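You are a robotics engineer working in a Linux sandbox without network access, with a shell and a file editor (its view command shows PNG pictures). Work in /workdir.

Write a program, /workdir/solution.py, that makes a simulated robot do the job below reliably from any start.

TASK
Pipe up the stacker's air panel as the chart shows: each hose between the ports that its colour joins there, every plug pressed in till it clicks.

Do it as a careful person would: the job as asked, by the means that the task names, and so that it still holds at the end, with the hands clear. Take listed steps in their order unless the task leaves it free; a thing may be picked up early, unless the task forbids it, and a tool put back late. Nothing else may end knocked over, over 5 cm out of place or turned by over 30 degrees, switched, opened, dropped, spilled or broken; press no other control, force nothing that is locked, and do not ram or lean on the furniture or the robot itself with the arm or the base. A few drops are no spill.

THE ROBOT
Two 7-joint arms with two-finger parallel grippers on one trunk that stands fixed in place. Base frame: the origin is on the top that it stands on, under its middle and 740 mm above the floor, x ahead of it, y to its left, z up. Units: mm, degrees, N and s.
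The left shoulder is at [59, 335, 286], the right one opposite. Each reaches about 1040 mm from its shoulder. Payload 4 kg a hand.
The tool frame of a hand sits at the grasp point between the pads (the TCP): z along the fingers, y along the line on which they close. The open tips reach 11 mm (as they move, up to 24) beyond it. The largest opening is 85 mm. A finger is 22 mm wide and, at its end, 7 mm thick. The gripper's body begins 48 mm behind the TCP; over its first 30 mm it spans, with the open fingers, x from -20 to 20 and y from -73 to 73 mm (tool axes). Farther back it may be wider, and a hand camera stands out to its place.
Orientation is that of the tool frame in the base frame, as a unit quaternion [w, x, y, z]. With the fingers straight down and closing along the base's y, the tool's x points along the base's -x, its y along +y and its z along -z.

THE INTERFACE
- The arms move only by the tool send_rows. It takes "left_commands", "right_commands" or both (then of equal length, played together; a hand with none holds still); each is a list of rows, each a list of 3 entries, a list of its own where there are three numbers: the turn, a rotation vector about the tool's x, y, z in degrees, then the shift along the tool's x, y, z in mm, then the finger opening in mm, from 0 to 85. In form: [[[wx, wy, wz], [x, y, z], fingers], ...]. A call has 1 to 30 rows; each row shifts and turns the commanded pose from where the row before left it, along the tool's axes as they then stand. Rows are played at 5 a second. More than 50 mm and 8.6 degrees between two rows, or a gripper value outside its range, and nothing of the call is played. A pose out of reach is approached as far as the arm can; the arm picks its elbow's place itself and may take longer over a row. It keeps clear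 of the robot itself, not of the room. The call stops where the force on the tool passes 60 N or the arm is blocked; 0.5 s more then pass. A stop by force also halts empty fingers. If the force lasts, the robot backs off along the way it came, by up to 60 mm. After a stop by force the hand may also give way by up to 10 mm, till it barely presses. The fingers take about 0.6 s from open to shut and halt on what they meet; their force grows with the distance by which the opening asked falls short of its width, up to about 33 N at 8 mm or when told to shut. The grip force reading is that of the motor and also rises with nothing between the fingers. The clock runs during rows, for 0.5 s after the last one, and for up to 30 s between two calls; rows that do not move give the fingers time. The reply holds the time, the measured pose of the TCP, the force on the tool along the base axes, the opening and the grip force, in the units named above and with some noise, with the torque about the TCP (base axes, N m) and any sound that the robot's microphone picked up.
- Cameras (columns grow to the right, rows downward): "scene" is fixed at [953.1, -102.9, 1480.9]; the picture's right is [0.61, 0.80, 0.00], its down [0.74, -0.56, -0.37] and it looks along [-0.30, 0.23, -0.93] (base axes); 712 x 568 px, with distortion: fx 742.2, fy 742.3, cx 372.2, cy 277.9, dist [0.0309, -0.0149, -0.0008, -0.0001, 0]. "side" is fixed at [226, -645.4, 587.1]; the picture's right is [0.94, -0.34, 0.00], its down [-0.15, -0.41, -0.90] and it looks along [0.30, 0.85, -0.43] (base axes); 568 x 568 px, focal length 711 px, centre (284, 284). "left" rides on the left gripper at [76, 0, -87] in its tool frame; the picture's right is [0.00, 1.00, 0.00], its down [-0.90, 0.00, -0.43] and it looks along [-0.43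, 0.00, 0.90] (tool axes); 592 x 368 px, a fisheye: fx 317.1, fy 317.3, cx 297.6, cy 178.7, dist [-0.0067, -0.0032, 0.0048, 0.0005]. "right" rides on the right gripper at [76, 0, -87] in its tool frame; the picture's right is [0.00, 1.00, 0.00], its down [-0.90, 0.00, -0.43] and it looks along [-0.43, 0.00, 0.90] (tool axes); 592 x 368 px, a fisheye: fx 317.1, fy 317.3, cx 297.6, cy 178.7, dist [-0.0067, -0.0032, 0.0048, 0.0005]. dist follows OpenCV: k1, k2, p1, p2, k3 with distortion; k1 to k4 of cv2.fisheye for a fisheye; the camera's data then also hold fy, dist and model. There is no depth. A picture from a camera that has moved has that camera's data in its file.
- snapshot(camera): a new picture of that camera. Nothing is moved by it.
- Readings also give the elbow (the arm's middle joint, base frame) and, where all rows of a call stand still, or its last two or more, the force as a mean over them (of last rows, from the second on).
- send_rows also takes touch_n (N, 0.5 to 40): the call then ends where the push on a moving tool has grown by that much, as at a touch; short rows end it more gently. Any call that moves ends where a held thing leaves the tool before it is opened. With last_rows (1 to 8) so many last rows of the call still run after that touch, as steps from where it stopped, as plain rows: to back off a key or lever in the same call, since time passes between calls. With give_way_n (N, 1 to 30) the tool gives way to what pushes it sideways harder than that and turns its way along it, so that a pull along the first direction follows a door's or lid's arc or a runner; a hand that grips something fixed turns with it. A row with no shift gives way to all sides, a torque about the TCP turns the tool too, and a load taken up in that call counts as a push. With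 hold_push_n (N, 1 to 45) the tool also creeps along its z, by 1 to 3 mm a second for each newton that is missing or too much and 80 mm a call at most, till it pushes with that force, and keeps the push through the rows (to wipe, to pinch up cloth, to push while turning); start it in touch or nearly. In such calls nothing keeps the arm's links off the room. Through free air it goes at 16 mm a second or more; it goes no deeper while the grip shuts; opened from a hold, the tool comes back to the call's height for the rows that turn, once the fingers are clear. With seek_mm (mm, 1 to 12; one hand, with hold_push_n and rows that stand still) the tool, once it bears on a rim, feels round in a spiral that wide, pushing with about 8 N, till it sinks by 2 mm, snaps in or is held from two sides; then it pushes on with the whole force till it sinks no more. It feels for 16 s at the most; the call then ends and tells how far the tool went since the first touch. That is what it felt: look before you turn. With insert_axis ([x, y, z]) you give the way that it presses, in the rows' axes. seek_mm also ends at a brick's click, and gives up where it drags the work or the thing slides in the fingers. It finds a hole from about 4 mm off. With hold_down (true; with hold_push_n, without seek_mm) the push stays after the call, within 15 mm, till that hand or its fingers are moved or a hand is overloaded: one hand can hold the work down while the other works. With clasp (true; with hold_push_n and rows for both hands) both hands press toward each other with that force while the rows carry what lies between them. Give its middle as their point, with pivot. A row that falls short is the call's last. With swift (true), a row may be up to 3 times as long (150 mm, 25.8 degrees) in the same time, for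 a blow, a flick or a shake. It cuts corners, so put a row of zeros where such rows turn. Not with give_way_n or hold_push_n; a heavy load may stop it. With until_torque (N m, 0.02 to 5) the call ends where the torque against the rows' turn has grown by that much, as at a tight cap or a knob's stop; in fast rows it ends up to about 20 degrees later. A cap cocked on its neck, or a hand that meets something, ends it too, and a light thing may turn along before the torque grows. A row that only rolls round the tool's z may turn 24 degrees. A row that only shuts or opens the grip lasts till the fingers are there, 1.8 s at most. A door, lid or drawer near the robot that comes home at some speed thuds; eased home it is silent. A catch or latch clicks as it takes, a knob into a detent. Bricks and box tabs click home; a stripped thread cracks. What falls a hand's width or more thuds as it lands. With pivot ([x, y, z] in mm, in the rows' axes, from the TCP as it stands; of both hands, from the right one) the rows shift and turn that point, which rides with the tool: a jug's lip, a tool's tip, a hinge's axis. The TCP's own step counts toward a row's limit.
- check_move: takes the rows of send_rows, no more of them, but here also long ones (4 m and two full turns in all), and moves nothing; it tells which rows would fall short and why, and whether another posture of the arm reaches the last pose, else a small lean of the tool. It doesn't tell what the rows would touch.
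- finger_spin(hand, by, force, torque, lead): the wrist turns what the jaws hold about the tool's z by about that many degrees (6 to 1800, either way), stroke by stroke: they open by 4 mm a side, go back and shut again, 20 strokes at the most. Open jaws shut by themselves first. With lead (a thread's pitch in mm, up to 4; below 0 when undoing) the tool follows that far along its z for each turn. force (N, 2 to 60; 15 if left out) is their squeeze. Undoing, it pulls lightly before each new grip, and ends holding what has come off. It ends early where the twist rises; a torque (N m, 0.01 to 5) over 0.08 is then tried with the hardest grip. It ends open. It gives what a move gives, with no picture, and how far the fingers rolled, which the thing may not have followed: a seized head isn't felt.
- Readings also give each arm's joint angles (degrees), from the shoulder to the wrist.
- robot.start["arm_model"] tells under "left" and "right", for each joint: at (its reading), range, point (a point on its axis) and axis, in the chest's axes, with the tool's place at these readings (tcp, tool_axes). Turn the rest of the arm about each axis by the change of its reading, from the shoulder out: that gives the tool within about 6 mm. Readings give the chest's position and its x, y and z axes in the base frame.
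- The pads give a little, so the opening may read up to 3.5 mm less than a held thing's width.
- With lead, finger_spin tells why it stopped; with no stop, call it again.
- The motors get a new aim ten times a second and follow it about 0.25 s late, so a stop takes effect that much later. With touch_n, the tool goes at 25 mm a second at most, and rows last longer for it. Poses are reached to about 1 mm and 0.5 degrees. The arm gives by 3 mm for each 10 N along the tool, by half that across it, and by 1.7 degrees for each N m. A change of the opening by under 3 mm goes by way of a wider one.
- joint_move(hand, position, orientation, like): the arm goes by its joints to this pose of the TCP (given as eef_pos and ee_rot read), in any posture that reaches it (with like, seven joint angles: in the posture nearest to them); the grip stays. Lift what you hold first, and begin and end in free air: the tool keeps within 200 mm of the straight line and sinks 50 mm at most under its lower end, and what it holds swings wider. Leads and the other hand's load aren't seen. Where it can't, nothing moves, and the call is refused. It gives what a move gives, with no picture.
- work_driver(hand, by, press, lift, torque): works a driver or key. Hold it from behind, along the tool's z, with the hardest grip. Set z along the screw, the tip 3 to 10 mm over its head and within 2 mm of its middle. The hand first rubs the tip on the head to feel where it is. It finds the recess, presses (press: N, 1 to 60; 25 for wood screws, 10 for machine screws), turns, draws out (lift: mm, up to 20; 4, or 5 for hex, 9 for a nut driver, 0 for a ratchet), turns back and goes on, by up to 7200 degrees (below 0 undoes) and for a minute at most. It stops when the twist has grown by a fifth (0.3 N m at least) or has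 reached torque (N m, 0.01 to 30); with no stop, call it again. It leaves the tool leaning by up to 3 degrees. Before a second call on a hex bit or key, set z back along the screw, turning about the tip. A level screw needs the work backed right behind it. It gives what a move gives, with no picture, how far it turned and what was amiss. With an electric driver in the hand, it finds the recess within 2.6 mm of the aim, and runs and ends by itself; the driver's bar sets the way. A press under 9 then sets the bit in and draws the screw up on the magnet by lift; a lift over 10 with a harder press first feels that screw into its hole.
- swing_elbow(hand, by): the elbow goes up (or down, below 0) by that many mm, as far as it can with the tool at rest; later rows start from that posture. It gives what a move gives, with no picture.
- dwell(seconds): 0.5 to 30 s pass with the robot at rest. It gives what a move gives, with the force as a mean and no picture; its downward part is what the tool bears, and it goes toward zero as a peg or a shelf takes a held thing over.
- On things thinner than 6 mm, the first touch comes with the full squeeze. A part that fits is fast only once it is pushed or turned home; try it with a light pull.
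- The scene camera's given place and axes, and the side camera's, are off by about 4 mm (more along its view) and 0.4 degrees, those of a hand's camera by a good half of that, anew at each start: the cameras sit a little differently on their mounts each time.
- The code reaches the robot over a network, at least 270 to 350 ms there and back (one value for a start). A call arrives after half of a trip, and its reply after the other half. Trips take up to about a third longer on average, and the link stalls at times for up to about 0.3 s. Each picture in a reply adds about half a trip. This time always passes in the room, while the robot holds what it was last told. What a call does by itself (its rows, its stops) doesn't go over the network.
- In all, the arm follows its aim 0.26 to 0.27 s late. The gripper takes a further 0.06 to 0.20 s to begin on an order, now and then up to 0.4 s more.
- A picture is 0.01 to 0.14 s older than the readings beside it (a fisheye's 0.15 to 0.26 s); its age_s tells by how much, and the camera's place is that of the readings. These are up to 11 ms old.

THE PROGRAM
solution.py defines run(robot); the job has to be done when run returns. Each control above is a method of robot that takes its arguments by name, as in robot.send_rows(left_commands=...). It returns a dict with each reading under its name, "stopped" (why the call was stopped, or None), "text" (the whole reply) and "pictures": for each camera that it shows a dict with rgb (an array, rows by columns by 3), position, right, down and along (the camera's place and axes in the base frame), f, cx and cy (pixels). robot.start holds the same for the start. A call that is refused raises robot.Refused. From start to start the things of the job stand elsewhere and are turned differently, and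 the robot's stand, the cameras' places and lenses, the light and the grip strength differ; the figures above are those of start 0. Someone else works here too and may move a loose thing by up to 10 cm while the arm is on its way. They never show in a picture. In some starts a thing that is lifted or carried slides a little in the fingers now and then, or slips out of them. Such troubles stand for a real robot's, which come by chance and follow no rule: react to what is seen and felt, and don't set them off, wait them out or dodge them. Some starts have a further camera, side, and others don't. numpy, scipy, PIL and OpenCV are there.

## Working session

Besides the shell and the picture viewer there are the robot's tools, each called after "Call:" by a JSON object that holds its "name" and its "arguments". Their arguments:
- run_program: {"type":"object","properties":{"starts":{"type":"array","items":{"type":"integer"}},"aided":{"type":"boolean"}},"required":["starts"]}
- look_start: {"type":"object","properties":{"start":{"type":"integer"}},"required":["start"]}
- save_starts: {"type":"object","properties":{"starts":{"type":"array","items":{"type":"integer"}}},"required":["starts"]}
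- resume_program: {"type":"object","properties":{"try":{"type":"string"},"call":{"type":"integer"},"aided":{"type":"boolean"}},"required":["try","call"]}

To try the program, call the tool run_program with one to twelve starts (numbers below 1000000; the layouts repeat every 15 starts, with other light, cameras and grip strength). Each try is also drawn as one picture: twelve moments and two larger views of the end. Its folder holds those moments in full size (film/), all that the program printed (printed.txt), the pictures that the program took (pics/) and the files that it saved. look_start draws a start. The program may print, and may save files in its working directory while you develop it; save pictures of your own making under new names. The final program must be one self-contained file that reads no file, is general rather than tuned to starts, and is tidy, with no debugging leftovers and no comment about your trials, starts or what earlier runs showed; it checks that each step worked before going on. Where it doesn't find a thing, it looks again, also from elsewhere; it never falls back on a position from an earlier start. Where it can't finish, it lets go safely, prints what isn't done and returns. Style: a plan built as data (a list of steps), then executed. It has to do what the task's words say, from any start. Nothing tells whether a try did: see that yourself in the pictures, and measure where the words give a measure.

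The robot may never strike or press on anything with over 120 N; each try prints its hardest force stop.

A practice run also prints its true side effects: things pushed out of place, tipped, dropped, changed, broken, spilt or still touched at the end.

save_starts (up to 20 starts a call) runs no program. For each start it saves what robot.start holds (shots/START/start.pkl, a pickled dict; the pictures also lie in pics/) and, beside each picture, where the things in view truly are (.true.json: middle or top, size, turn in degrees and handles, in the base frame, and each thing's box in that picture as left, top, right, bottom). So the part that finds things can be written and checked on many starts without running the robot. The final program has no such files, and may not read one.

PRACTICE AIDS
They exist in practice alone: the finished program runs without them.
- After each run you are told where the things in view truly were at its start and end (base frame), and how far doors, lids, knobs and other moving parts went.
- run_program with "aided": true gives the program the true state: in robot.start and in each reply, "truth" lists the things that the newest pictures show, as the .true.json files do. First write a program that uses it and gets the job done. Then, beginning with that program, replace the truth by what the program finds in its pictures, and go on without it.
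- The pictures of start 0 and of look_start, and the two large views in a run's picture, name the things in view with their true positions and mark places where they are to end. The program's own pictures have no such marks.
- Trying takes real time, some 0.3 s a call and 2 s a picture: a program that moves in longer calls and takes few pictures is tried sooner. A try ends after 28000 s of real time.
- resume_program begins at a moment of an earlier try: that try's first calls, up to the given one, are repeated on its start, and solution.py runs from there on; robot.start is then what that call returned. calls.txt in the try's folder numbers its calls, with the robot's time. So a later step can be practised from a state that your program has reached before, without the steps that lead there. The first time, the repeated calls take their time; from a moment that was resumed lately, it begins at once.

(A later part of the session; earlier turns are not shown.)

View /workdir/runs/022_start209/film.png

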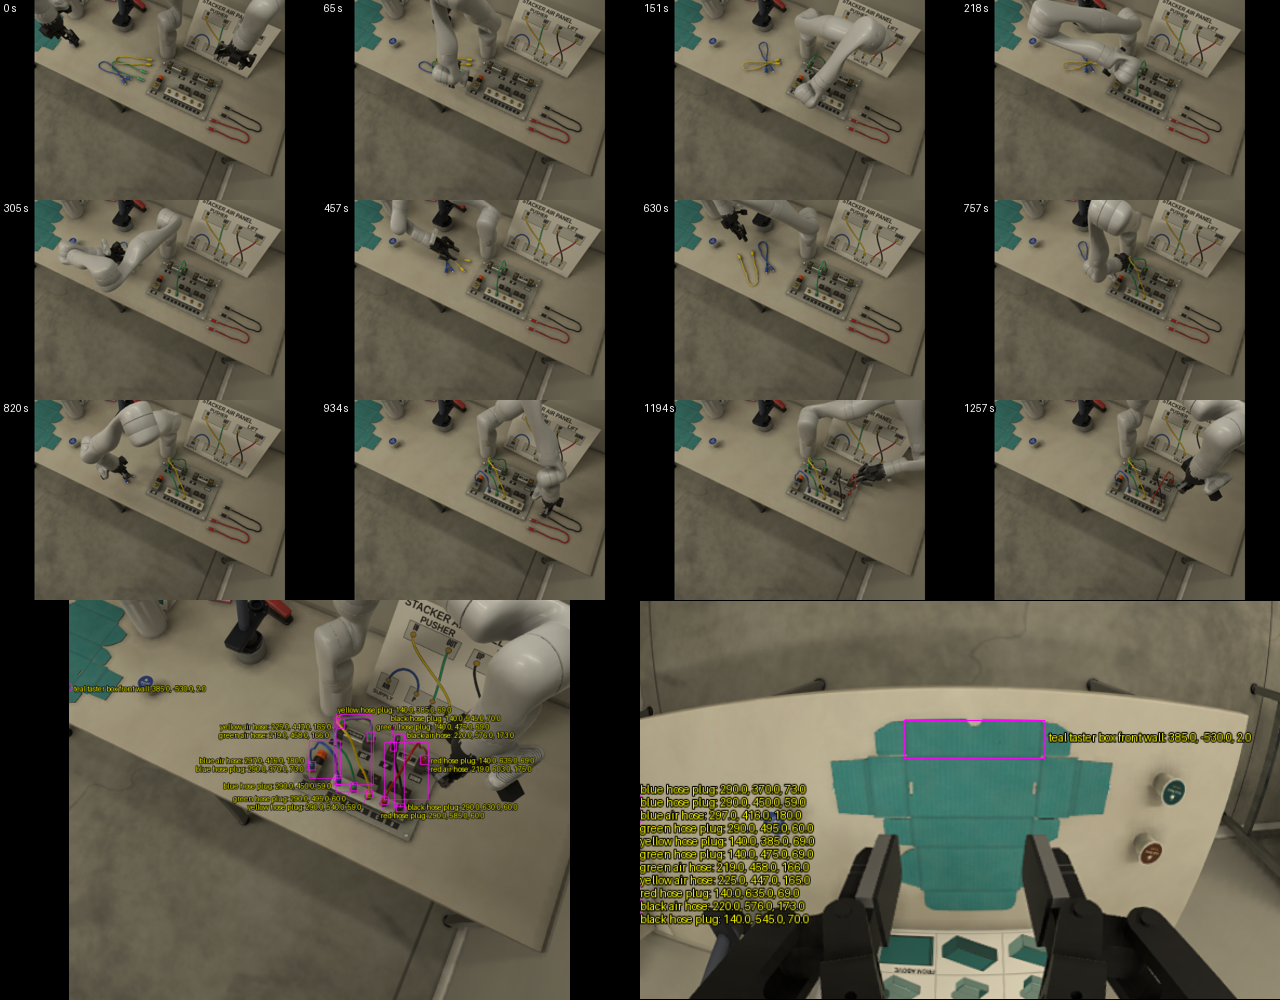

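```bash
cd /workdir/dev/src; wc -l *.py; cat 00_head.py 05_things.py 10_geom.py 20_arm.py 30_room.py
```

```text
    45 00_head.py
    42 05_things.py
   145 10_geom.py
   143 20_arm.py
   300 30_room.py
   152 40_view.py
   126 45_panel.py
    86 48_outline.py
   151 50_plugs.py
    86 55_seek.py
    71 57_trace.py
    94 60_rig.py
   221 65_route.py
   644 70_plan.py
   279 75_watch.py
   385 80_job.py
  2970 total
"""Pipes up the stacker's air panel as its chart shows.

The panel, the chart and the hoses are found in the pictures.  Each hose is then
fitted in two steps: one plug is picked off the bench, turned nipple down and
pressed into its port, which leaves the springy hose standing as an arch; the
plug that hangs from the arch is then taken and pressed into the other port.

Units are mm, degrees, N and s; places are in the base frame unless named otherwise.
"""
import contextlib
import functools
import itertools
from dataclasses import dataclass, field, replace

import cv2
import numpy as np
from scipy.optimize import least_squares
from scipy.spatial import ConvexHull, cKDTree
from scipy.spatial.transform import Rotation

UP = np.array([0.0, 0.0, 1.0])
HANDS = ("left", "right")
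RNG = np.random.default_rng(1)


def other_hand(hand):
    return HANDS[hand == "left"]


class Setback(Exception):
    """A step did not work; it may be tried again from what is seen now."""


class Unreachable(Setback):
    """An arm has no way to where it should go."""


class Stuck(Setback):
    """Trying again at once would not help."""


class Refusal(Setback):
    """The robot refused a call, and nothing moved."""


# ---------------------------------------------------------------- the things of the job

# The panel's frame lies on the bench under port B: x runs along the valve row from
# P to D and y from that row toward the cylinders.  A port is given by its mouth.
PORTS = {
    "AIR": (-170.0, 0.0, 62.5), "P": (-90.0, 0.0, 48.5), "A": (-45.0, 0.0, 48.5), "B": (0.0, 0.0, 48.5),
    "C": (45.0, 0.0, 48.5), "D": (90.0, 0.0, 48.5), "IN": (-155.0, 150.0, 58.5), "OUT": (-65.0, 150.0, 58.5),
    "UP": (5.0, 150.0, 58.5), "DOWN": (95.0, 150.0, 58.5)}
BENCH_EDGE, WALL_DISTANCE = -165.0, 490.0  # the edge in front of the valve row; the walls behind and right of B
PANEL_MIDDLE = np.array([-35.0, 75.0, 45.0])
PANEL_BLOCKS = np.array([  # x from, x to, y from, y to, top
    (-212, 142, -58, 208, 6), (-111, 111, -21, 21, 35), (-62, 92, 21, 75, 38), (-193, -151, -21, 73, 49),
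    (-173, -55, 132, 168, 45), (-11, 107, 132, 168, 45), (-200, 134, 143, 157, 33)], float)

# The chart's frame lies on the bench under the middle of its lower edge, x to the right.
# Its dots are given to the right and up its leaning face.
CHART_DOTS = {
    "AIR": (-159, 70), "P": (-68, 70), "A": (-17, 70), "B": (34, 70), "C": (85, 70), "D": (136, 70),
    "IN": (-140, 216), "OUT": (-39, 216), "UP": (40, 216), "DOWN": (141, 216)}
CHART_HALF_WIDTH, CHART_DEPTH, CHART_HEIGHT, CHART_SLOPE = 210.0, 195.0, 266.0, np.radians(61)
CHART_FACE = np.array([[1, 0, 0], [0, np.cos(CHART_SLOPE), np.sin(CHART_SLOPE)]])

COLOURS = ("blue", "green", "yellow", "red", "black")

# A plug is given by the middle of its coloured sleeve and its axis toward the nipple.
SLEEVE_RADIUS, SLEEVE_HALF = 8.0, 13.0
NIPPLE_LENGTH, FERRULE_LENGTH = 12.0, 9.0
ROOT_LENGTH = SLEEVE_HALF + FERRULE_LENGTH
HOSE_RADIUS, HOSE_LENGTH, HOSE_POINTS = 3.0, 380.0, 48
HOSE_WEIGHT = 0.41

# A hose springs back into a hairpin.  Its shapes are given outward and upward from a plug's middle.
HAIRPIN_WIDTH = 48.0
ARCH_SPAN = 73.0  # how far beside a seated plug the hose sets its other plug down
HALF_ARCH = np.array([(0, 22), (5, 54), (15, 85), (30, 114), (50, 141), (72, 165), (84, 172), (95, 166), (98, 150), (95, 135),
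                      (88, 104), (80, 72), (76, 40), (75, -14)], float)
HANGS = np.array([  # from a plug that is held nipple down, and from one that is held level
    [(0, 22), (12, 58), (41, 81), (77, 93), (114, 101), (147, 86), (142, 50), (121, 19), (106, -16), (95, -52), (87, -89), (79, -135)],
    [(22, 0), (58, -10), (90, -31), (118, -55), (149, -75), (175, -100), (163, -130), (137, -156), (119, -188), (105, -223),
     (94, -260), (82, -305)]], float)


# ---------------------------------------------------------------- geometry

def norm(v):
    return np.linalg.norm(v, axis=-1)


def unit(v):
    v = np.asarray(v, float)
    return v / (norm(v)[..., None] + 1e-12)


def dot(a, b):
    return (a * b).sum(-1)


def heading(degrees):
    """Level unit vectors at these compass angles."""
    a = np.radians(degrees)
    return np.stack([np.cos(a), np.sin(a), np.zeros_like(a)], -1)


def bearing(v):
    return np.degrees(np.arctan2(v[..., 1], v[..., 0]))


def wrap(degrees):
    return (degrees + 180.0) % 360.0 - 180.0


def angle_between(a, b):
    return np.degrees(np.arccos(np.clip(dot(unit(a), unit(b)), -1, 1)))


def frame(z, x):
    """Rotation matrices with this z axis and their x axis as near to x as can be."""
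    z, x = np.broadcast_arrays(unit(z), np.asarray(x, float))
    x = unit(x - dot(x, z)[..., None] * z)
    return np.stack([x, np.cross(z, x), z], -1)


def turn(rotvec):
    """Rotation matrices for rotation vectors in degrees."""
    v = np.asarray(rotvec, float)
    return Rotation.from_rotvec(v.reshape(-1, 3), degrees=True).as_matrix().reshape(v.shape + (3,))


def turn_of(R):
    """Rotation vectors in degrees for rotation matrices."""
    return Rotation.from_matrix(R.reshape(-1, 3, 3)).as_rotvec(degrees=True).reshape(R.shape[:-1])


def apply(R, v):
    return (R @ np.asarray(v, float)[..., None])[..., 0]


def transposed(R):
    return np.swapaxes(R, -1, -2)


def ramp(x, low, high):
    return np.clip((x - low) / (high - low), 0, 1)


def grid(*axes):
    """Every combination of the axes' values, as one flat array for each axis."""
    return [g.ravel() for g in np.meshgrid(*axes, indexing="ij")]


def line(a, b, n):
    return np.linspace(np.asarray(a, float), np.asarray(b, float), n)


@dataclass
class Pose:
    """A place and its axes; both may carry leading dimensions for many poses at once."""
    p: np.ndarray
    R: np.ndarray

    def __getitem__(self, i):
        return Pose(self.p[i], self.R[i])

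    def __mul__(self, other):
        return Pose(self.p + apply(self.R, other.p), self.R @ other.R)

    @staticmethod
    def joined(poses):
        return Pose(np.concatenate([np.reshape(pose.p, (-1, 3)) for pose in poses]),
                    np.concatenate([np.reshape(pose.R, (-1, 3, 3)) for pose in poses]))

    def inverse(self):
        return Pose(-apply(transposed(self.R), self.p), transposed(self.R))

    def points(self, local):
        return np.asarray(local, float) @ transposed(self.R) + (self.p[..., None, :] if self.p.ndim > 1 else self.p)

    def local(self, points):
        return (np.asarray(points, float) - self.p) @ self.R

    def shifted(self, by):
        p = self.p + by
        return Pose(p, np.broadcast_to(self.R, p.shape + (3,)))

    def backed(self, by):
        return self.shifted(-by * self.R[..., 2])

    def toward(self, other, share):
        """The poses at these shares of the straight way to the other."""
        share = np.asarray(share, float)[..., None]
        return Pose(self.p + share * (other.p - self.p), self.R @ turn(share * turn_of(self.R.T @ other.R)))


def steps_through(poses, mm, degrees):
    """The straight way from pose to pose in steps no longer than this, beginning with the first pose."""
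    ways = [poses[0]]
    for a, b in itertools.pairwise(poses):
        count = int(max(1, np.ceil(norm(b.p - a.p) / mm), np.ceil(norm(turn_of(a.R.T @ b.R)) / degrees)))
        ways.append(a.toward(b, np.arange(1, count + 1) / count))
    return Pose.joined(ways)


def level_pose(x, y, yaw):
    return Pose(np.array([x, y, 0.0]), turn([0, 0, yaw]))


def small_pose(six):
    """The pose for a shift followed by a rotation vector."""
    return Pose(six[:3], turn(six[3:]))


def anneal(score, start, spread, rounds=12, size=120):
    """The parameters with the highest score, by drawing ever closer round the best so far."""
    mean, root = np.array(start, float), np.diag(np.asarray(spread, float))
    best, best_score = mean, -np.inf
    for _ in range(rounds):
        trial = mean + RNG.standard_normal((size, len(mean))) @ root.T
        trial[0], trial[1] = best, mean
        scores = score(trial)
        order = np.argsort(-scores)[:size // 6]
        best, best_score = trial[order[0]], scores[order[0]]
        away = trial[order] - mean
        root = np.linalg.cholesky(0.75 * away.T @ away / len(order) + 0.25 * root @ root.T)
        mean = trial[order].mean(0)
    return best, best_score


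# ---------------------------------------------------------------- the arms

def spin(axis, degrees):
    """Rotation matrices about one fixed axis."""
    k = np.cross(np.eye(3), axis)
    a = np.radians(degrees)[..., None, None]
    return np.eye(3) + np.sin(a) * k + (1 - np.cos(a)) * (k @ k)


def hand_spheres(opening):
    """Spheres (x, y, z, radius) in the tool frame that cover a hand; the pads come first."""
    h = opening / 2
    tip = finger_reach(opening)
    pads = [(x, s * (h + 3.5), tip - z, 3.7) for s in (-1, 1) for x in (-7.5, 0, 7.5) for z in (3.5, 13, 24)]
    links = [(0, s * y, z, r) for s in (-1, 1) for y, z, r in (
        (h + 9, tip - 44, 12), (h + 20, tip - 52, 14), (h / 2 + 42, -50, 15), (h / 4 + 52, -70, 15),
        (h / 2 + 10, -52, 19), (18, -78, 26))]
    body = [(0, 0, z, 41) for z in (-115, -145, -175, -205, -235)]
    fittings = [(-39, y, z, 14) for y in (-10, 10) for z in (-90, -110)] + [(83, 0, -99, 20), (55, 0, -115, 9)]
    module = [(55, y, -150, 19) for y in (-30, 0, 30)]
    return np.array(pads + links + body + fittings + module)


PADS = 18
HAND_HULL = np.unique(ConvexHull([(x, side * y, z) for side in (1, -1) for xs, y, zs in (
    ((-11, 11), 24, (22,)), ((-15, 15), 73, (-42, -78)), ((102,), 14, (-86, -112)), ((73,), 47, (-135, -167)),
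    ((-52,), 22, (-82,)), ((-52, 52), 42, (-350,))) for x in xs for z in zs]).equations.round(6), axis=0)
HAND_EYE = np.array([76.0, 0.0, -87.0])   # a hand camera's place in the tool frame
HAND_GAZE = np.array([-0.30, 0.0, 0.95])  # the middle of what it sees past the fingers


def finger_reach(opening):
    """How far the finger tips stand out beyond the TCP."""
    return 23.8 - 57.15 * (1 - np.sqrt(1 - ((opening / 2 - 5) / 57.15) ** 2))


class Arm:
    """The kinematics of one arm, for choosing postures and checking what its links pass."""

    LINK_RADII = np.array([60, 60, 75, 56, 54, 54, 64, 48])
    ROOT_RADIUS = 52.0  # of the upper arm next to the shoulder, where it is cranked to one side
    ROOT_PLACES = np.array([(50, 25), (85, 22), (120, 12), (155, 0)], float)
    SWIVELS = np.array([-60, -35, -15, 0, 15, 35, 60])

    def __init__(self, model, chest):
        self.axes = np.array(model["axis"]) @ chest.R.T
        self.joints = chest.points(model["point"])
        self.tool = chest * Pose(np.array(model["tcp"]), np.array(model["tool_axes"]).T)
        self.at = np.array(model["at"])
        self.low, self.high = np.array(model["range"]).T
        _, axes, self.straight = self.chain(np.zeros(7))
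        self.signs = np.sign([axes[i, 1 if i % 2 else 2] for i in range(7)])
        self.shoulder = np.append(self.joints[0, :2], self.joints[1, 2])
        self.upper, self.fore = norm(self.joints[3] - self.joints[1]), norm(self.joints[5] - self.joints[3])
        self.hand = norm(self.tool.p - self.joints[5])

    def chain(self, q):
        """The joints' places and axes and the tool's pose at these joint angles."""
        R = np.broadcast_to(np.eye(3), q.shape[:-1] + (3, 3))
        t = np.zeros(q.shape[:-1] + (3,))
        places, axes = [], []
        for i in range(7):
            places.append(R @ self.joints[i] + t)
            axes.append(R @ self.axes[i])
            R = R @ spin(unit(self.axes[i]), q[..., i] - self.at[i])
            t = places[-1] - R @ self.joints[i]
        return np.stack(places, -2), np.stack(axes, -2), Pose(R @ self.tool.p + t, R @ self.tool.R)

    def links(self, q):
        """The centres of the spheres that cover the links, those for the upper arm's root, and the tool's pose."""
        places, axes, tool = self.chain(q)
        shoulder, elbow, wrist = places[..., 1, :], places[..., 3, :], places[..., 5, :]
        centres = [shoulder + s * (elbow - shoulder) for s in (0.45, 0.72, 1)]
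        centres += [elbow + s * (wrist - elbow) for s in (0.28, 0.52, 0.76, 1)]
        root = self.shoulder + self.ROOT_PLACES @ np.stack([unit(elbow - shoulder), axes[..., 1, :]], -2)
        return np.stack(centres + [wrist + 50 * tool.R[..., 2]], -2), root, tool

    def follow(self, q, goal, steps=3):
        """The joint angles nearest to q that reach the goal, and whether they do."""
        q = np.array(q, float)
        for step in range(steps + 1):
            places, axes, tool = self.chain(q)
            twist = 0.5 * np.cross(tool.R, goal.R, axis=-2).sum(-1)
            miss = np.concatenate([goal.p - tool.p, 300 * twist], -1)
            if step == steps:
                return q, norm(miss) < 3
            J = np.concatenate([np.cross(axes, tool.p[..., None, :] - places), 300 * axes], -1)
            q += np.degrees(apply(J, np.linalg.solve(transposed(J) @ J + 40 * np.eye(6), miss[..., None])[..., 0]))

    def spare(self, tools):
        """How much farther than to these poses the arm would reach if it were quite straight."""
        return self.upper + self.fore - norm(tools.backed(self.hand).p - self.shoulder)

    def margin(self, q):
        """Degrees left to the nearest joint limit; a nearly straight elbow or wrist counts as one."""
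        limits = np.minimum(q - self.low, self.high - q).min(-1)
        return np.min([limits, (q[..., 3] - 12) / 1.5, 3.5 + 1.5 * np.abs(q[..., 5])], 0)

    @staticmethod
    def locked(q):
        """From 0 to 1, how near postures are to those in which the joints can't turn the tool every way."""
        aligned = np.maximum(ramp(np.abs(np.abs(q[..., 4]) - 90), 30, 12), ramp(np.abs(q[..., 1]), 20, 8))
        return aligned * ramp(np.abs(q[..., 5]), 30, 10)

    @staticmethod
    def between(start, end):
        """A posture about halfway between two, at which the wrist isn't straight."""
        postures = start + np.array([[0.5], [0.4], [0.6], [0.3], [0.7]]) * (end - start)
        return postures[np.minimum(np.abs(postures[:, 5]), 12).argmax()]

    def postures(self, goals, margin=6):
        """The postures that reach the goals, as (index of the goal, joint angles)."""
        index, swivel = grid(np.arange(len(goals.p)), self.SWIVELS)
        reach = (goals.p - self.hand * goals.R[..., 2] - self.shoulder)[index]
        span = norm(reach)
        near = (span < self.upper + self.fore - 3) & (span > 240)
        index, swivel, reach, span = index[near], swivel[near], reach[near], span[near]
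        if not len(index):
            return index, np.zeros((0, 7))
        side = frame(reach, UP)
< truncated lines 370-388 >
...als[index])
        keep = reached & (self.margin(q) > margin)
        return index[keep], q[keep]


# ---------------------------------------------------------------- hoses, and what must not be hit

@dataclass(eq=False)
class Plug:
    """A plug by the middle of its sleeve and its axis toward the nipple."""
    colour: str
    middle: np.ndarray
    axis: np.ndarray
    match: float = 0.0      # how well it explains the pictures, about 1 at best
    port: str = None        # where it is seated
    tugged: bool = False    # whether a pull may have unlatched it there
    views: list = ()        # the hand pictures that it was measured in, the newest last
    misfit: float = 0.0     # of its edges in these
    agreed: bool = False    # whether each of them bears it out
    flat: bool = False      # whether it was measured as lying flat

    def at(self, along):
        return self.middle + np.multiply.outer(along, self.axis)

    @property
    def root(self):
        """Where the hose leaves it."""
        return self.at(-ROOT_LENGTH)

    @property
    def lying(self):
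        return abs(self.axis[2]) < 0.6

    def frames(self, rolls):
        """Poses with z toward the nipple: x is up at roll 0 if it lies, or at that compass angle if it stands."""
        R = frame(self.axis, UP if self.lying else [1, 0, 0]) @ spin(UP, -np.asarray(rolls, float))
        return Pose(np.broadcast_to(self.middle, R.shape[:-1]), R)


GUESSED = 0.5       # the match of a plug that is only expected to be somewhere
CLEAR_MATCH = 0.62  # and that of one that isn't in doubt


def apart(plugs, gap=14.0):
    """These plugs without those that are about where an earlier one is."""
    kept = []
    for plug in plugs:
        if all(norm(plug.middle - other.middle) > gap for other in kept):
            kept.append(plug)
    return kept


def evenly(points, count=HOSE_POINTS):
    """So many points at even steps along the line through these."""
    along = np.append(0, np.cumsum(norm(np.diff(points, axis=0))))
    return np.stack([np.interp(np.linspace(0, along[-1], count), along, values) for values in points.T], -1)


def usual_curve(a, b):
    """Points along a hose from plug a to plug b, as it lies or stands if nothing is in its way."""
    t = np.linspace(0, 1, HOSE_POINTS)[:, None]
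    near, far = 3 * t * (1 - t) ** 2, 3 * t * t * (1 - t)
    chord, rise = ((1 - t) ** 3 + near) * a.root + (far + t ** 3) * b.root, -near * a.axis - far * b.axis
    handle = 200.0
    for _ in range(4):
        handle = np.clip(handle + (HOSE_LENGTH - norm(np.diff(chord + handle * rise, axis=0)).sum()) / 1.4, 20, 300)
    curve = evenly(np.maximum(chord + handle * rise, [-np.inf, -np.inf, HOSE_RADIUS]))
    if a.port and not b.port:
        span = (b.middle - a.middle) * [1, 1, 0]
        arch = a.middle + evenly(HALF_ARCH) @ [unit(span), UP]
        off = b.root - arch[-1]
        arch += t ** 2 * off * [1, 1, 0] + off[2] * (ramp(t, 0.05, 0.5) * UP - 0.9 * np.sin(np.pi * t) ** 2 * unit(span))
        curve += ramp(norm(span), 170, 110) * ramp(-b.axis[2], 0.2, 0.6) * ramp(t, 1, 0.85) * (arch - curve)
    return curve


def hang(frames, bend):
    """Points along a hose that hangs free from a plug in these frames, down to the other plug's nipple."""
    tail = -frames.R[..., 2]
    tilt = (angle_between(tail, UP) / 90).clip(0, 1.25)[..., None, None]
    toward = unit((tail + 0.16 * frames.R @ heading(-bend)) * [1, 1, 0])
    return frames.p[..., None, :] + (HANGS[0] + tilt * (HANGS[1] - HANGS[0])) @ np.stack([toward, UP + 0 * toward], -2)


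@dataclass
class Hose:
    colour: str
    plugs: list = field(default_factory=list)
    ports: list = ()         # those that it is to join
    path: np.ndarray = None  # along which it was last seen to run
    under: list = ()         # the colours of the hoses that lie on it, each with the place

    @classmethod
    def laid(cls, colour, place, side):
        """As it lies by itself with a plug in this frame, turning to this side."""
        middles = place.points([(0, 0, 0), (0, (1 - 2 * side) * HAIRPIN_WIDTH, 0)])
        return cls(colour, [Plug(colour, middle, place.R[:, 2], GUESSED) for middle in middles])

    @property
    def seated(self):
        return [plug for plug in self.plugs if plug.port]

    @property
    def loose(self):
        return [plug for plug in self.plugs if not plug.port]

    @property
    def fitted(self):
        return sum(not plug.tugged for plug in self.seated) == 2

    @property
    def traced(self):
        """The path from its first plug, moved along with the plugs; None if these have moved too far from it."""
        shares = np.linspace(1, 0, HOSE_POINTS)[:, None] ** 3
        for path in () if self.path is None or not self.loose + self.seated[1:] else (self.path, self.path[::-1]):
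            moves = [plug.root - end for plug, end in zip(self.plugs, path[[0, -1]])]
            if norm(np.array(moves)).max() < 16:
                return path + sum(move * share for move, share in zip(moves, [shares, shares[::-1]]))
        return None

    def curve(self, start=None):
        """Points along it from this plug or its first; only up from its port if it has one and the other plug is unknown."""
        curve = self.traced
        if curve is None and len(self.plugs) == 2:
            curve = usual_curve(*self.plugs)
        elif curve is None:
            curve = self.seated[0].at(-np.arange(22, 180, 8)) if self.seated else np.zeros((0, 3))
        return curve[::-1] if start in self.plugs[1:] else curve

    def side(self, plug):
        """1 if the hose turns right as it leaves this lying plug, seen from the nipple and from above; else 0."""
        _, y, z = plug.frames(0).local(self.curve(plug)).T
        return int(y[:-1] @ z[1:] < y[1:] @ z[:-1])

    def straightened(self, plug, back):
        """Where a plug would be if the hose ran straight to it from that far behind its middle."""
        curve = self.curve(plug)
        if back < ROOT_LENGTH or len(curve) < HOSE_POINTS:
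            return plug
        i = round((back - ROOT_LENGTH) / HOSE_LENGTH * HOSE_POINTS)
        axis = unit((curve[i - 2] - curve[i + 2]) * [1, 1, curve[i - 2:i + 3, 2].max() > 16])
        return Plug(self.colour, curve[i - 1:i + 2].mean(0) + back * axis, axis, plug.match)

    def beads(self, but=None, back=0):
        """Rows of (x, y, z, stiffness, berth) that outline it, leaving out one plug and the hose round a place that far behind it.

        The berth is the room to leave round a hose that is plugged in, and below zero for other beads.
        """
        curve = self.curve(but)
        stiffness, kept, rows = np.ones(len(curve)), np.ones(len(curve), bool), []
        berth = np.full(len(curve), -1.0 if not self.seated else 0.0 if but else 20.0 if len(self.plugs) == 2 else 90.0)
        for plug in self.plugs:
            away = norm(curve - plug.middle)
            if plug is but:
                kept &= ROOT_LENGTH + np.arange(len(curve)) * HOSE_LENGTH / HOSE_POINTS > 60 + back
                continue
            firm = 8.0 if plug.port else 3.0
            along, angle = grid([-19, -10, -3, 4, 11], np.arange(0, 360, 60))
            ring = (heading(angle) * np.where(along < -SLEEVE_HALF, 2, 5)[:, None]) @ plug.frames(0).R.T
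            rows.append(np.hstack([plug.at(along) + ring, np.tile([firm, -1.0], (len(ring), 1))]))
            stiffness = np.maximum(stiffness, firm * ramp(away, 75, 20))
            berth *= 0.3 + 0.7 * ramp(away, 40, 150)
            if self.seated and not but and plug.views and plug.match < CLEAR_MATCH:
                rows.append(Hose(self.colour, self.seated).beads())
        return np.concatenate(rows + [np.column_stack([curve, stiffness, berth])[kept], np.zeros((0, 5))])


class Cloud:
    """Beads as thick as a hose, and the cost of coming near them."""

    def __init__(self, *beads):
        self.beads = np.concatenate([[[0, 0, -1e3, 0, 0]], *beads])
        self.tree = cKDTree(self.beads[:, :3])
        self.arches = np.float32(self.beads[self.beads[:, 4] >= 0][::2])

    def cost(self, points, radii, wanted):
        """For sets of spheres along the last axis: about 1 for a touch of a soft hose."""
        far = np.max(radii) + wanted + HOSE_RADIUS
        gap, index = np.full(points.shape[:-1], np.inf), np.zeros(points.shape[:-1], int)
        if len(self.beads) > 1:
            near = ((points > self.beads[1:, :3].min(0) - far) & (points < self.beads[1:, :3].max(0) + far)).all(-1)
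            gap[near], index[near] = self.tree.query(points[near], distance_upper_bound=far)
        return (self.beads[index % len(self.beads), 3] * shortfall(gap - radii - HOSE_RADIUS, wanted)).max(-1)

    def hurdle(self, a, b):
        """The height of the plugged-in hoses that stand across the line between two places."""
        flat = np.array([1, 1, 0])
        return self.arches[capsule_gap(self.arches[:, :3] * flat, a * flat, b * flat, 10) < 0, 2].max(initial=0)

    def hooking(self, places, bottoms):
        """From 0 to 1, the risk that what swings under these places down to these heights gets behind a plugged-in hose."""
        near = ramp(norm(np.float32(places[..., None, :2]) - self.arches[:, :2]), 170, 100)
        return (near * ramp(self.arches[:, 2] - np.float32(bottoms[..., None]), -20, 60)).max(-1)

    def clearance(self, tools):
        """How far the hand's hull stays outside the berths of the hoses that are plugged in."""
        normals = np.float32(HAND_HULL[:, :3] @ transposed(tools.R))
        offsets = np.float32(HAND_HULL[:, 3] - apply(normals, tools.p))
        return ((normals @ self.arches[:, :3].T + offsets[..., None]).max(-2) - self.arches[:, 4]).min(-1)


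def snag_cost(clearance):
    """A hose that the hand only brushes slides off again; one that gets deep in may catch and pull its plugs out."""
    return np.maximum(0, -clearance / 16) ** 3


def shortfall(gap, wanted):
    """Zero for a gap as wide as wanted, one for a touch, and more beyond."""
    return np.maximum(0, 1 - gap / wanted) ** 2


def capsule_gap(points, a, b, radius):
    share = np.clip((points - a) @ (b - a) / ((b - a) @ (b - a)), 0, 1)
    return norm(points - a - share[..., None] * (b - a)) - radius


class Room:
    """All that is known of the surroundings, with distances to it."""

    def __init__(self):
        self.panel = None
        self.chart = None
        self.hoses = {colour: Hose(colour) for colour in COLOURS}
        self.robot = []  # capsules of the mast, the arms' feet and the resting arm
        self.area = None  # the hull round the panel and the hoses: the bench is free of other things there

    def claim(self, points):
        """Adds these places to the work area."""
        known = [] if self.area is None else [self.area.points[self.area.vertices]]
        self.area = ConvexHull(np.concatenate(known + [np.reshape(points, (-1, 3))[:, :2]]))

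    def outside(self, points):
        """How far these places are outside the work area."""
        if self.area is None:
            return np.full(points.shape[:-1], np.inf)
        return (points[..., :2] @ self.area.equations[:, :2].T + self.area.equations[:, 2]).max(-1)

    def port(self, name):
        return self.panel.points(PORTS[name])

    def seated(self, colour, port):
        """The plug as it sits in this port."""
        return Plug(colour, self.port(port) + SLEEVE_HALF * UP, -UP, 1.0, port)

    def cloud(self, but=None):
        """All hoses but the one of this colour."""
        return Cloud(*(hose.beads() for hose in self.hoses.values() if hose.colour != but))

    def burden(self, hose, plug, gone=()):
        """From 0 to 1, the risk that others come along if a hose is lifted by this plug: it hooks one that it passes under, then over."""
        curve, risks = hose.curve(plug), [0.0]
        for other in (self.hoses[colour] for colour in dict(hose.under) if len(curve) and colour not in gone):
            under, over = ([norm(curve - place).argmin() / HOSE_POINTS for colour, place in lower.under if colour == upper.colour]
                           for lower, upper in ((hose, other), (other, hose)))
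            risks.append(1.0 if min(under) + 0.04 < max(over, default=0) else 0.15 + 0.6 * ramp(min(under), 0.6, 0.3))
        return max(risks)

    def edge_gap(self, points):
        """How far these places are inside the bench's front edge."""
        return self.panel.local(points)[..., 1] - BENCH_EDGE

    def may_hold_plug(self, points):
        """Whether these places are on or over the bench, within reach and not inside anything."""
        inside = (self.edge_gap(points) > -40) & (self.panel.local(points)[..., :2].max(-1) < WALL_DISTANCE)
        free = (self.bench_gap(points + 8 * UP) > 4) & (self.chart is None or self.chart_gap(points) > 0)
        return inside & free & (norm(points) < 1200)

    def bench_gap(self, points):
        """Distances to the bench top and the panel."""
        gap = points[..., 2].copy()
        if self.panel is not None:
            near = (gap < 130) & (norm(points[..., :2] - self.panel.points(PANEL_MIDDLE)[:2]) < 300)
            x, y, z = self.panel.local(points[near]).astype(np.float32).T[..., None]
            b, ports = np.float32(PANEL_BLOCKS.T), np.float32(list(PORTS.values())).T
            flat = np.hypot(np.maximum(0, np.maximum(b[0] - x, x - b[1])), np.maximum(0, np.maximum(b[2] - y, y - b[3])))
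            flat = np.hstack([flat, np.maximum(0, np.hypot(x - ports[0], y - ports[1]) - 9)])
            over = z - np.append(b[4], ports[2])
            gap[near] = np.minimum(gap[near], np.where(flat > 0, np.hypot(flat, np.maximum(over, 0)), over).min(-1))
        return gap

    def ground(self, points):
        """The height of whatever is under a plug that stands at these places."""
        x, y, _ = np.moveaxis(self.panel.local(points), -1, 0)[..., None]
        b = PANEL_BLOCKS.T
        return (b[4] * ((x > b[0] - 4) & (x < b[1] + 4) & (y > b[2] - 4) & (y < b[3] + 4))).max(-1)

    def chart_gap(self, points):
        """Distances to the chart's easel; until it is found, to all places where it could stand."""
        if self.chart is not None:
            foot, half = self.chart, CHART_HALF_WIDTH
        else:
            foot, half = Pose(self.panel.points([0, 225, 0]), self.panel.R), 340
        x, y, z = np.moveaxis(foot.local(points), -1, 0)
        faces = np.stack([np.maximum(z * np.cos(CHART_SLOPE) - y * np.sin(CHART_SLOPE), z - CHART_HEIGHT),
                          np.abs(x) - half, y - CHART_DEPTH], -1)
        return norm(np.maximum(faces, 0)) + np.minimum(faces.max(-1), 0)

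    def far_gap(self, points):
        """Distances to the things that are to be given a wide berth."""
        gaps = [capsule_gap(points, *capsule) for capsule in self.robot]
        if self.panel is not None:
            gaps += [self.chart_gap(points), WALL_DISTANCE - self.panel.local(points)[..., :2].max(-1)]
        return np.min(gaps, 0)
```

```bash
cd /workdir/dev/src; cat 80_job.py
```

```text
# ---------------------------------------------------------------- the job

PATIENCE = 3000.0  # the time after which no step is tried again


class Job:
    """Fits the hoses with the hand that the scout uses."""

    def __init__(self, robot):
        self.rig, self.room = Rig(robot), Room()
        self.pilot = Pilot(self.rig, self.room)
        self.planner = Planner(self.rig, self.room, self.pilot)
        self.scout = Scout(self.rig, self.room, self.pilot)
        self.tried = None  # the handling under way, as it was planned
        self.work = None   # the same while the fingers are at the plug, with the grip as it was found to be
        self.misses = dict.fromkeys(COLOURS, 0)  # how often in a row the fingers didn't get a plug

    @property
    def hand(self):
        return self.scout.hand

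    @property
    def overdue(self):
        return self.rig.now["time"] > PATIENCE

    @property
    def holding(self):
        if self.work is None or self.rig.opening[self.hand] > 0:
            return False
        return (13.5 if self.work.port else 1.5) < self.rig.width(self.hand) < 17.5

    @property
    def held(self):
        """The frame of the plug in the fingers."""
        return self.rig.pose(self.hand) * self.work.grip.inverse()

    def take(self, option):
        """Closes the fingers on a plug, after a last look at it from close by."""
        rig, hand, hose = self.rig, option.hand, self.room.hoses[option.plug.colour]
        self.tried = option
        self.misses[hose.colour] += 1
        self.scout.use(hand)
        if abs(rig.width(hand) - OPENING) > 3:
            rig.stay(hand, opening=OPENING)
        self.pilot.take_stock(hand)
        self.pilot.travel(hand, *option.stands)
        tool = option.start * option.grip
        away = rig.pose(hand).p - tool.p
        if norm(away) > 100 and rig.move(hand, tool.shifted(75 * unit(away)), mm=10, touch_n=8):
            raise Setback(f"the hand met something on its way to the {hose.colour} plug")
        plug = option.plug if option.plug.port else self.last_look(hose, option.plug)
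        if option.back > ROOT_LENGTH:
            trace_hose(self.scout.views[-6:], hose)
        straight = hose.straightened(plug, option.back)
        if norm(straight.at(-option.back) - option.start.points([0, 0, -option.back])) > 25:
            raise Setback(f"the {hose.colour} hose isn't where it was")
        place = Pose(straight.middle, frame(straight.axis, option.start.R[:, 0]))
        if option.back and option.start.points([0, 0, -option.back])[2] < 20:
            place = place.shifted(((option.start * option.grip).p - (place * option.grip).p) * UP)
        self.work = replace(option, plug=plug, start=place)
        self.reach_in(place * option.grip, self.planner.openings(self.work))
        rig.stay(hand, opening=0)
        if not self.holding:
            raise Setback(f"the fingers closed to {rig.width(hand):.0f} mm, not on the {hose.colour} plug")
        self.misses[hose.colour] = 0
        inside, flat = rig.pose(hand).inverse() * place, np.array([1, 0, 1])
        self.work.grip = Pose(inside.p * flat, frame(inside.R[:, 2] * flat, inside.R[:, 0] * flat)).inverse()

    def last_look(self, hose, expected):
        """The plug as it is seen now; one that hangs from an arch may be hidden, as long as it isn't seen elsewhere."""
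        seen = self.scout.refresh(hose)
        plug = min(seen, key=lambda plug: norm(plug.middle - expected.middle), default=None)
        if plug and angle_between(plug.axis, expected.axis) < 16:
            measured = len(plug.views) > 1 or plug.flat
            if norm(plug.middle - expected.middle) < (14 if measured else 6):
                return plug if measured else expected
        if hose.seated and not any(plug.match > CLEAR_MATCH for plug in seen):
            hose.plugs = hose.seated + [expected]
            return expected
        raise Setback(f"the {hose.colour} plug isn't where it was")

    def reach_in(self, tool, openings):
        """Brings the open fingers round a plug, with one opening after the other, and at last shoves a close neighbour aside."""
        rig, hand = self.rig, self.hand
        near = tool.shifted(22 * unit(rig.pose(hand).p - tool.p))

        def short():
            return norm(rig.pose(hand).p - tool.p)

        for opening in openings:
            if not rig.move(hand, near, mm=8, opening=opening, touch_n=12):
                rig.move(hand, tool, mm=4, touch_n=6 if opening == OPENING else 10)
            if short() < 4.3:
                return
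        if short() < 18 and self.work.plug.lying:
            rig.stay(hand, opening=OPENING + 4)
            rig.move(hand, tool, mm=3, touch_n=6)
        if short() >= 4.3:
            raise Setback(f"the fingers met something on their way to the {self.work.plug.colour} plug")

    def carry(self, *frames, **options):
        """Takes the held plug straight through these frames."""
        stopped = self.rig.move(self.hand, *(pose * self.work.grip for pose in frames), **options)
        if stopped or not self.holding:
            raise Setback(f"carrying the {self.work.plug.colour} plug failed: {stopped or 'it left the fingers'}")

    def fly(self):
        """Takes the held plug, with the whole hose hanging from it, to high over where it is to end."""
        self.pilot.take_stock(self.hand, self.work.plug.colour)
        self.pilot.travel(self.hand, *self.planner.over(self.work), functools.partial(self.planner.load_cost, self.work))
        if not self.holding:
            raise Setback(f"the {self.work.plug.colour} plug left the fingers")

    def turn_for(self, other, above, reluctance, unease=0):
        """Flies a held first plug from this frame to a better way of seating it, if its partner's place calls for one; tells so."""
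        work = self.work
        if other is not None:
            work.bend = wrap(bearing(other.middle - self.held.p) - bearing(self.held.R[:, 0]))
        port, end = work.port, work.end
        if not self.planner.turn_to_land(work, reluctance, unease):
            return False
        self.carry(above, mm=12)
        try:
            self.fly()
        except Unreachable:
            work.port, work.end = port, end
            self.fly()
        return True

    def line_up(self):
        """Brings a first plug to just over its port, turned so that the other plug comes down on free ground."""
        work, colour = self.work, self.work.plug.colour
        self.fly()
        for _ in range(3):
            hanging = self.scout.hanging(colour, self.held.p)
            if not self.turn_for(hanging, self.held, 0.4):
                break
        doubtful = not hanging and self.planner.tangles[colour] < 2
        if doubtful and self.rig.weigh(self.hand) > 1.35 * HOSE_WEIGHT:
            self.planner.tangles[colour] += 1
            raise Setback(f"something hangs on the {colour} hose")
        for attempt in range(3):
            above = self.held
            self.carry(work.end.shifted(HOVER * UP), mm=12)
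            landed = self.scout.partner(colour, self.held.p, 45)
            if doubtful and not landed:
                self.planner.tangles[colour] += 1
                self.carry(above, mm=12)
                raise Setback(f"the other end of the {colour} hose doesn't hang free")
            perched = landed and (landed.middle[2] > 39 or angle_between(landed.axis, -UP) > 28)
            if not landed or not self.turn_for(landed, above, 6 if attempt < 2 else BLOCKED, 14 * perched):
                break

    def push_home(self, aim, seek):
        """From just over its port, presses the held plug in at this frame, harder and harder; tells whether it clicked."""
        rig, hand, work, snaps = self.rig, self.hand, self.work, self.rig.snaps

        def height():
            return self.held.p[2] - aim.p[2]

        def hopeful():
            return rig.snaps == snaps and self.holding and norm((self.held.p - aim.p)[:2]) < 10.5

        def press():
            for push in (16, 22, 28):
                if hopeful() and height() > -5:
                    on_rim = height() > (NIPPLE_LENGTH - 3.5 if push == 16 else 5)
                    rig.press(hand, push, seek if on_rim else None)
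            rig.press(hand, 2)

        rig.move(hand, aim.shifted((NIPPLE_LENGTH + 4) * UP) * work.grip, mm=4, touch_n=8)
        rig.move(hand, aim.shifted(3 * UP) * work.grip, mm=2, touch_n=5)
        press()
        if hopeful() and -5 < height() < 5 and norm((self.held.p - aim.p)[:2]) < 5:
            self.grip_higher()
            press()
        return rig.snaps > snaps

    def grip_higher(self):
        """Takes a new hold farther up a plug that is nearly home, as the pads may be resting on the port."""
        rig, hand, work = self.rig, self.hand, self.work
        rig.stay(hand, opening=NARROW_OPENING)
        rig.move(hand, work.end.shifted(7 * UP) * work.grip, mm=3, touch_n=8)
        rig.stay(hand, opening=0)
        work.grip = work.end.shifted(2 * UP).inverse() * rig.pose(hand)

    def press_in(self):
        """Seats the plug that is held just over its port, and lets go of it."""
        work, hose = self.work, self.room.hoses[self.work.plug.colour]
        for seek, nearer in ((5, 0), (6, 5), (9, 0)):
            clicked = self.push_home(work.end.shifted(nearer * work.end.R[:, 0]), seek)
            if clicked or not self.holding:
                break
            self.carry(self.held.shifted(NIPPLE_LENGTH * UP), work.end.shifted(HOVER * UP), mm=3)
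        else:
            raise Setback(f"the {hose.colour} plug didn't click into {work.port}")
        plug = self.room.seated(hose.colour, work.port)
        hose.plugs = [plug] + hose.seated if hose.seated else self.planner.hanging(plug, bearing(work.end.R[:, 0]) + work.bend).plugs
        hose.path = None
        self.let_go(OPENING)
        if not clicked or self.scout.gaping(self.scout.look(), plug):
            plug.port, plug.match = None, GUESSED
            raise Setback(f"the {hose.colour} plug isn't in {work.port}")

    def set_down(self, end):
        """Lowers the held plug to this frame, or till it rests on something, and lets go of it."""
        self.rig.move(self.hand, end * self.work.grip, mm=4, touch_n=5)
        hose, plug = self.room.hoses[self.work.plug.colour], self.work.plug
        if hose.seated:
            hose.plugs, hose.path = hose.seated + [Plug(hose.colour, end.p, end.R[:, 2], GUESSED)], None
        elif end is not self.work.start:
            lying = Pose(end.p * [1, 1, 0] + SLEEVE_RADIUS * UP, frame(end.R[:, 2] * [1, 1, 0], UP))
            hose.plugs, hose.path = Hose.laid(hose.colour, lying, int(self.work.bend > 0)).plugs, None
            self.planner.staged[hose.colour].append(end.p)
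        self.let_go(WIDE_OPENING if plug.lying and not hose.seated else OPENING)

    def let_go(self, opening):
        self.work = self.tried = None
        self.scout.views = []
        self.rig.stay(self.hand, opening=opening)
        self.pilot.back_off(self.hand)

    def shift(self, move):
        self.take(move)
        if move.bend is None:
            self.carry(*move.way, mm=10, touch_n=9)
        else:
            self.carry(*move.way, mm=12)
            self.fly()
            self.carry(move.end.shifted(14 * UP), mm=12)
        self.set_down(move.end)

    def prepare(self, hose, plan, remedy):
        """Finds a hose's loose plugs and a good way to seat one, first moving it as the remedy says if there is none."""
        for attempt in range(4):
            self.scout.locate(hose)
            option = plan(hose, fussy=attempt < 2)
            promising = option is not None and self.misses[hose.colour] % 4 < 2
            cramped = promising and hose.seated and attempt < 2 and option.cost > RISKY_COST
            if attempt == 3 or promising and not cramped:
                break
            move = remedy(hose)
            if move is None or cramped and move.cost > option.cost / 3:
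                option = option or plan(hose, fussy=False)
                break
            self.shift(move)
        if option is None:
            raise Stuck(f"no {hose.colour} plug can be taken as it lies")
        return option

    def seat_first(self, hose):
        self.take(self.prepare(hose, self.planner.first_plug, self.planner.staging))
        self.carry(*self.work.way, mm=15)
        self.line_up()
        self.press_in()

    def seat_second(self, hose):
        self.take(self.prepare(hose, self.planner.second_plug, self.planner.shifting))
        self.carry(self.work.start.shifted(15 * UP), mm=8)
        self.planner.snags[hose.colour] += 1
        self.carry(*self.work.way, mm=10, touch_n=9)
        self.planner.snags[hose.colour] = 0
        self.press_in()
        trace_hose([self.scout.look(), self.scout.scene()], hose)

    def press_again(self, hose, plug):
        option = self.planner.pressing(hose, plug)
        if option is None:
            raise Stuck(f"the plug in {plug.port} may be unlatched, and can't be reached")
        self.take(option)
        for push in (16, 22, 2):
            self.rig.press(self.hand, push)
        plug.tugged = False
        self.let_go(OPENING)

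    def stand_aside(self, hose):
        """Sees to it that the loose plug of a hose that is to wait stands out of the way."""
        self.scout.locate(hose)
        move = self.planner.shifting(hose) if self.planner.badly_placed(hose) else None
        if move is not None:
            self.shift(move)
            self.scout.locate(hose)

    def fit(self, colour, plugs=2):
        """Goes on with a hose till so many of its plugs are seated."""
        hose = self.room.hoses[colour]
        if self.rig.pops:
            self.scout.check_ports()
        if plugs == 2:
            self.planner.pauses.pop(colour, None)
        if not hose.seated:
            self.seat_first(hose)
        if len(hose.seated) < 2:
            self.seat_second(hose) if plugs == 2 else self.stand_aside(hose)
        for plug in hose.seated:
            if plug.tugged and plugs == 2:
                self.press_again(hose, plug)

    def put_back(self):
        """Takes a held second plug back the way it came."""
        work = self.work
        passed = work.way[:np.argmin([norm(pose.p - self.held.p) for pose in [work.start, *work.way]])]
        if passed:
            self.carry(*passed[::-1], work.start.shifted(HOVER * UP), mm=12)
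        self.set_down(work.start)

    def lay_down(self):
        """Lays a hose that is held by one plug on a free part of the bench."""
        work, hose = self.work, self.room.hoses[self.work.plug.colour]
        if norm(self.held.p - work.start.p) < 30:
            return self.set_down(work.start)
        self.rig.move(self.hand, self.rig.pose(self.hand).shifted(max(0, LIFT + 45 - self.held.p[2]) * UP), mm=15)
        self.pilot.take_stock(carried=hose.colour)
        places = self.planner.places(work.plug, hose, int(work.bend > 0))
        for end, _ in self.planner.put_downs(*places, self.hand, work.grip, 30)[::3]:
            work.end, work.port = end, None
            with contextlib.suppress(Unreachable):
                self.fly()
                self.carry(end.shifted(14 * UP), mm=12)
                return self.set_down(end)

    def recover(self):
        """Frees the hand after a setback, and no longer trusts what was known of the hose's loose plugs."""
        if self.tried is None:
            return
        hose, grip = self.room.hoses[self.tried.plug.colour], self.tried.grip
        self.planner.shunned += [self.tried.start * grip] + ([self.work.end * grip] if self.holding else [])
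        self.tried = None
        if self.holding and not self.work.plug.port:
            with contextlib.suppress(Setback):
                self.put_back() if hose.seated else self.lay_down()
        if self.holding and not hose.seated:
            tool = self.rig.pose(self.hand)
            self.rig.move(self.hand, tool.shifted(-tool.p[2] * UP), mm=5, touch_n=4)
        hose.plugs = hose.seated + [Plug(hose.colour, plug.middle, plug.axis, GUESSED) for plug in hose.loose]
        if self.work is not None:
            self.let_go(OPENING)

    def clear_hands(self):
        self.pilot.park(self.hand)


@dataclass
class Step:
    what: str
    action: object
    arguments: tuple = ()
    tries: int = 3


def execute(job, plan):
    """Does the steps in turn, each again after a setback; returns those that stay undone."""
    undone = []
    for step in plan:
        for attempt in itertools.count(1):
            try:
                step.action(*step.arguments)
                break
            except Setback as setback:
                print(f"{step.what}: {setback}")
                with contextlib.suppress(Setback):
                    job.recover()
                if attempt == step.tries or isinstance(setback, Stuck) or job.overdue:
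                    undone.append(step.what)
                    break
    return undone


def run(robot):
    job = Job(robot)
    scout, hoses = job.scout, job.room.hoses
    for step in [Step("find the panel", scout.find_panel), Step("read the chart", scout.read_chart),
                 Step("survey the ports", scout.survey_ports), Step("find the hoses", scout.find_hoses)]:
        if execute(job, [step]):
            print(f"Not done: no hose is fitted, as the robot couldn't {step.what}.")
            return
    turns = job.planner.order()
    for _ in range(4):
        execute(job, [Step(f"fit the {colour} hose", job.fit, (colour, plugs), tries=10) for colour, plugs in turns]
                + [Step("check the ports", scout.check_ports)])
        turns = [(colour, 2) for colour, hose in hoses.items() if not hose.fitted]
        if not turns or job.overdue:
            break
    undone = [f"fit the {colour} hose" for colour, _ in turns] + execute(job, [Step("clear the hands", job.clear_hands)])
    print("Not done: " + "; ".join(undone) if undone else "All hoses are in.")
```

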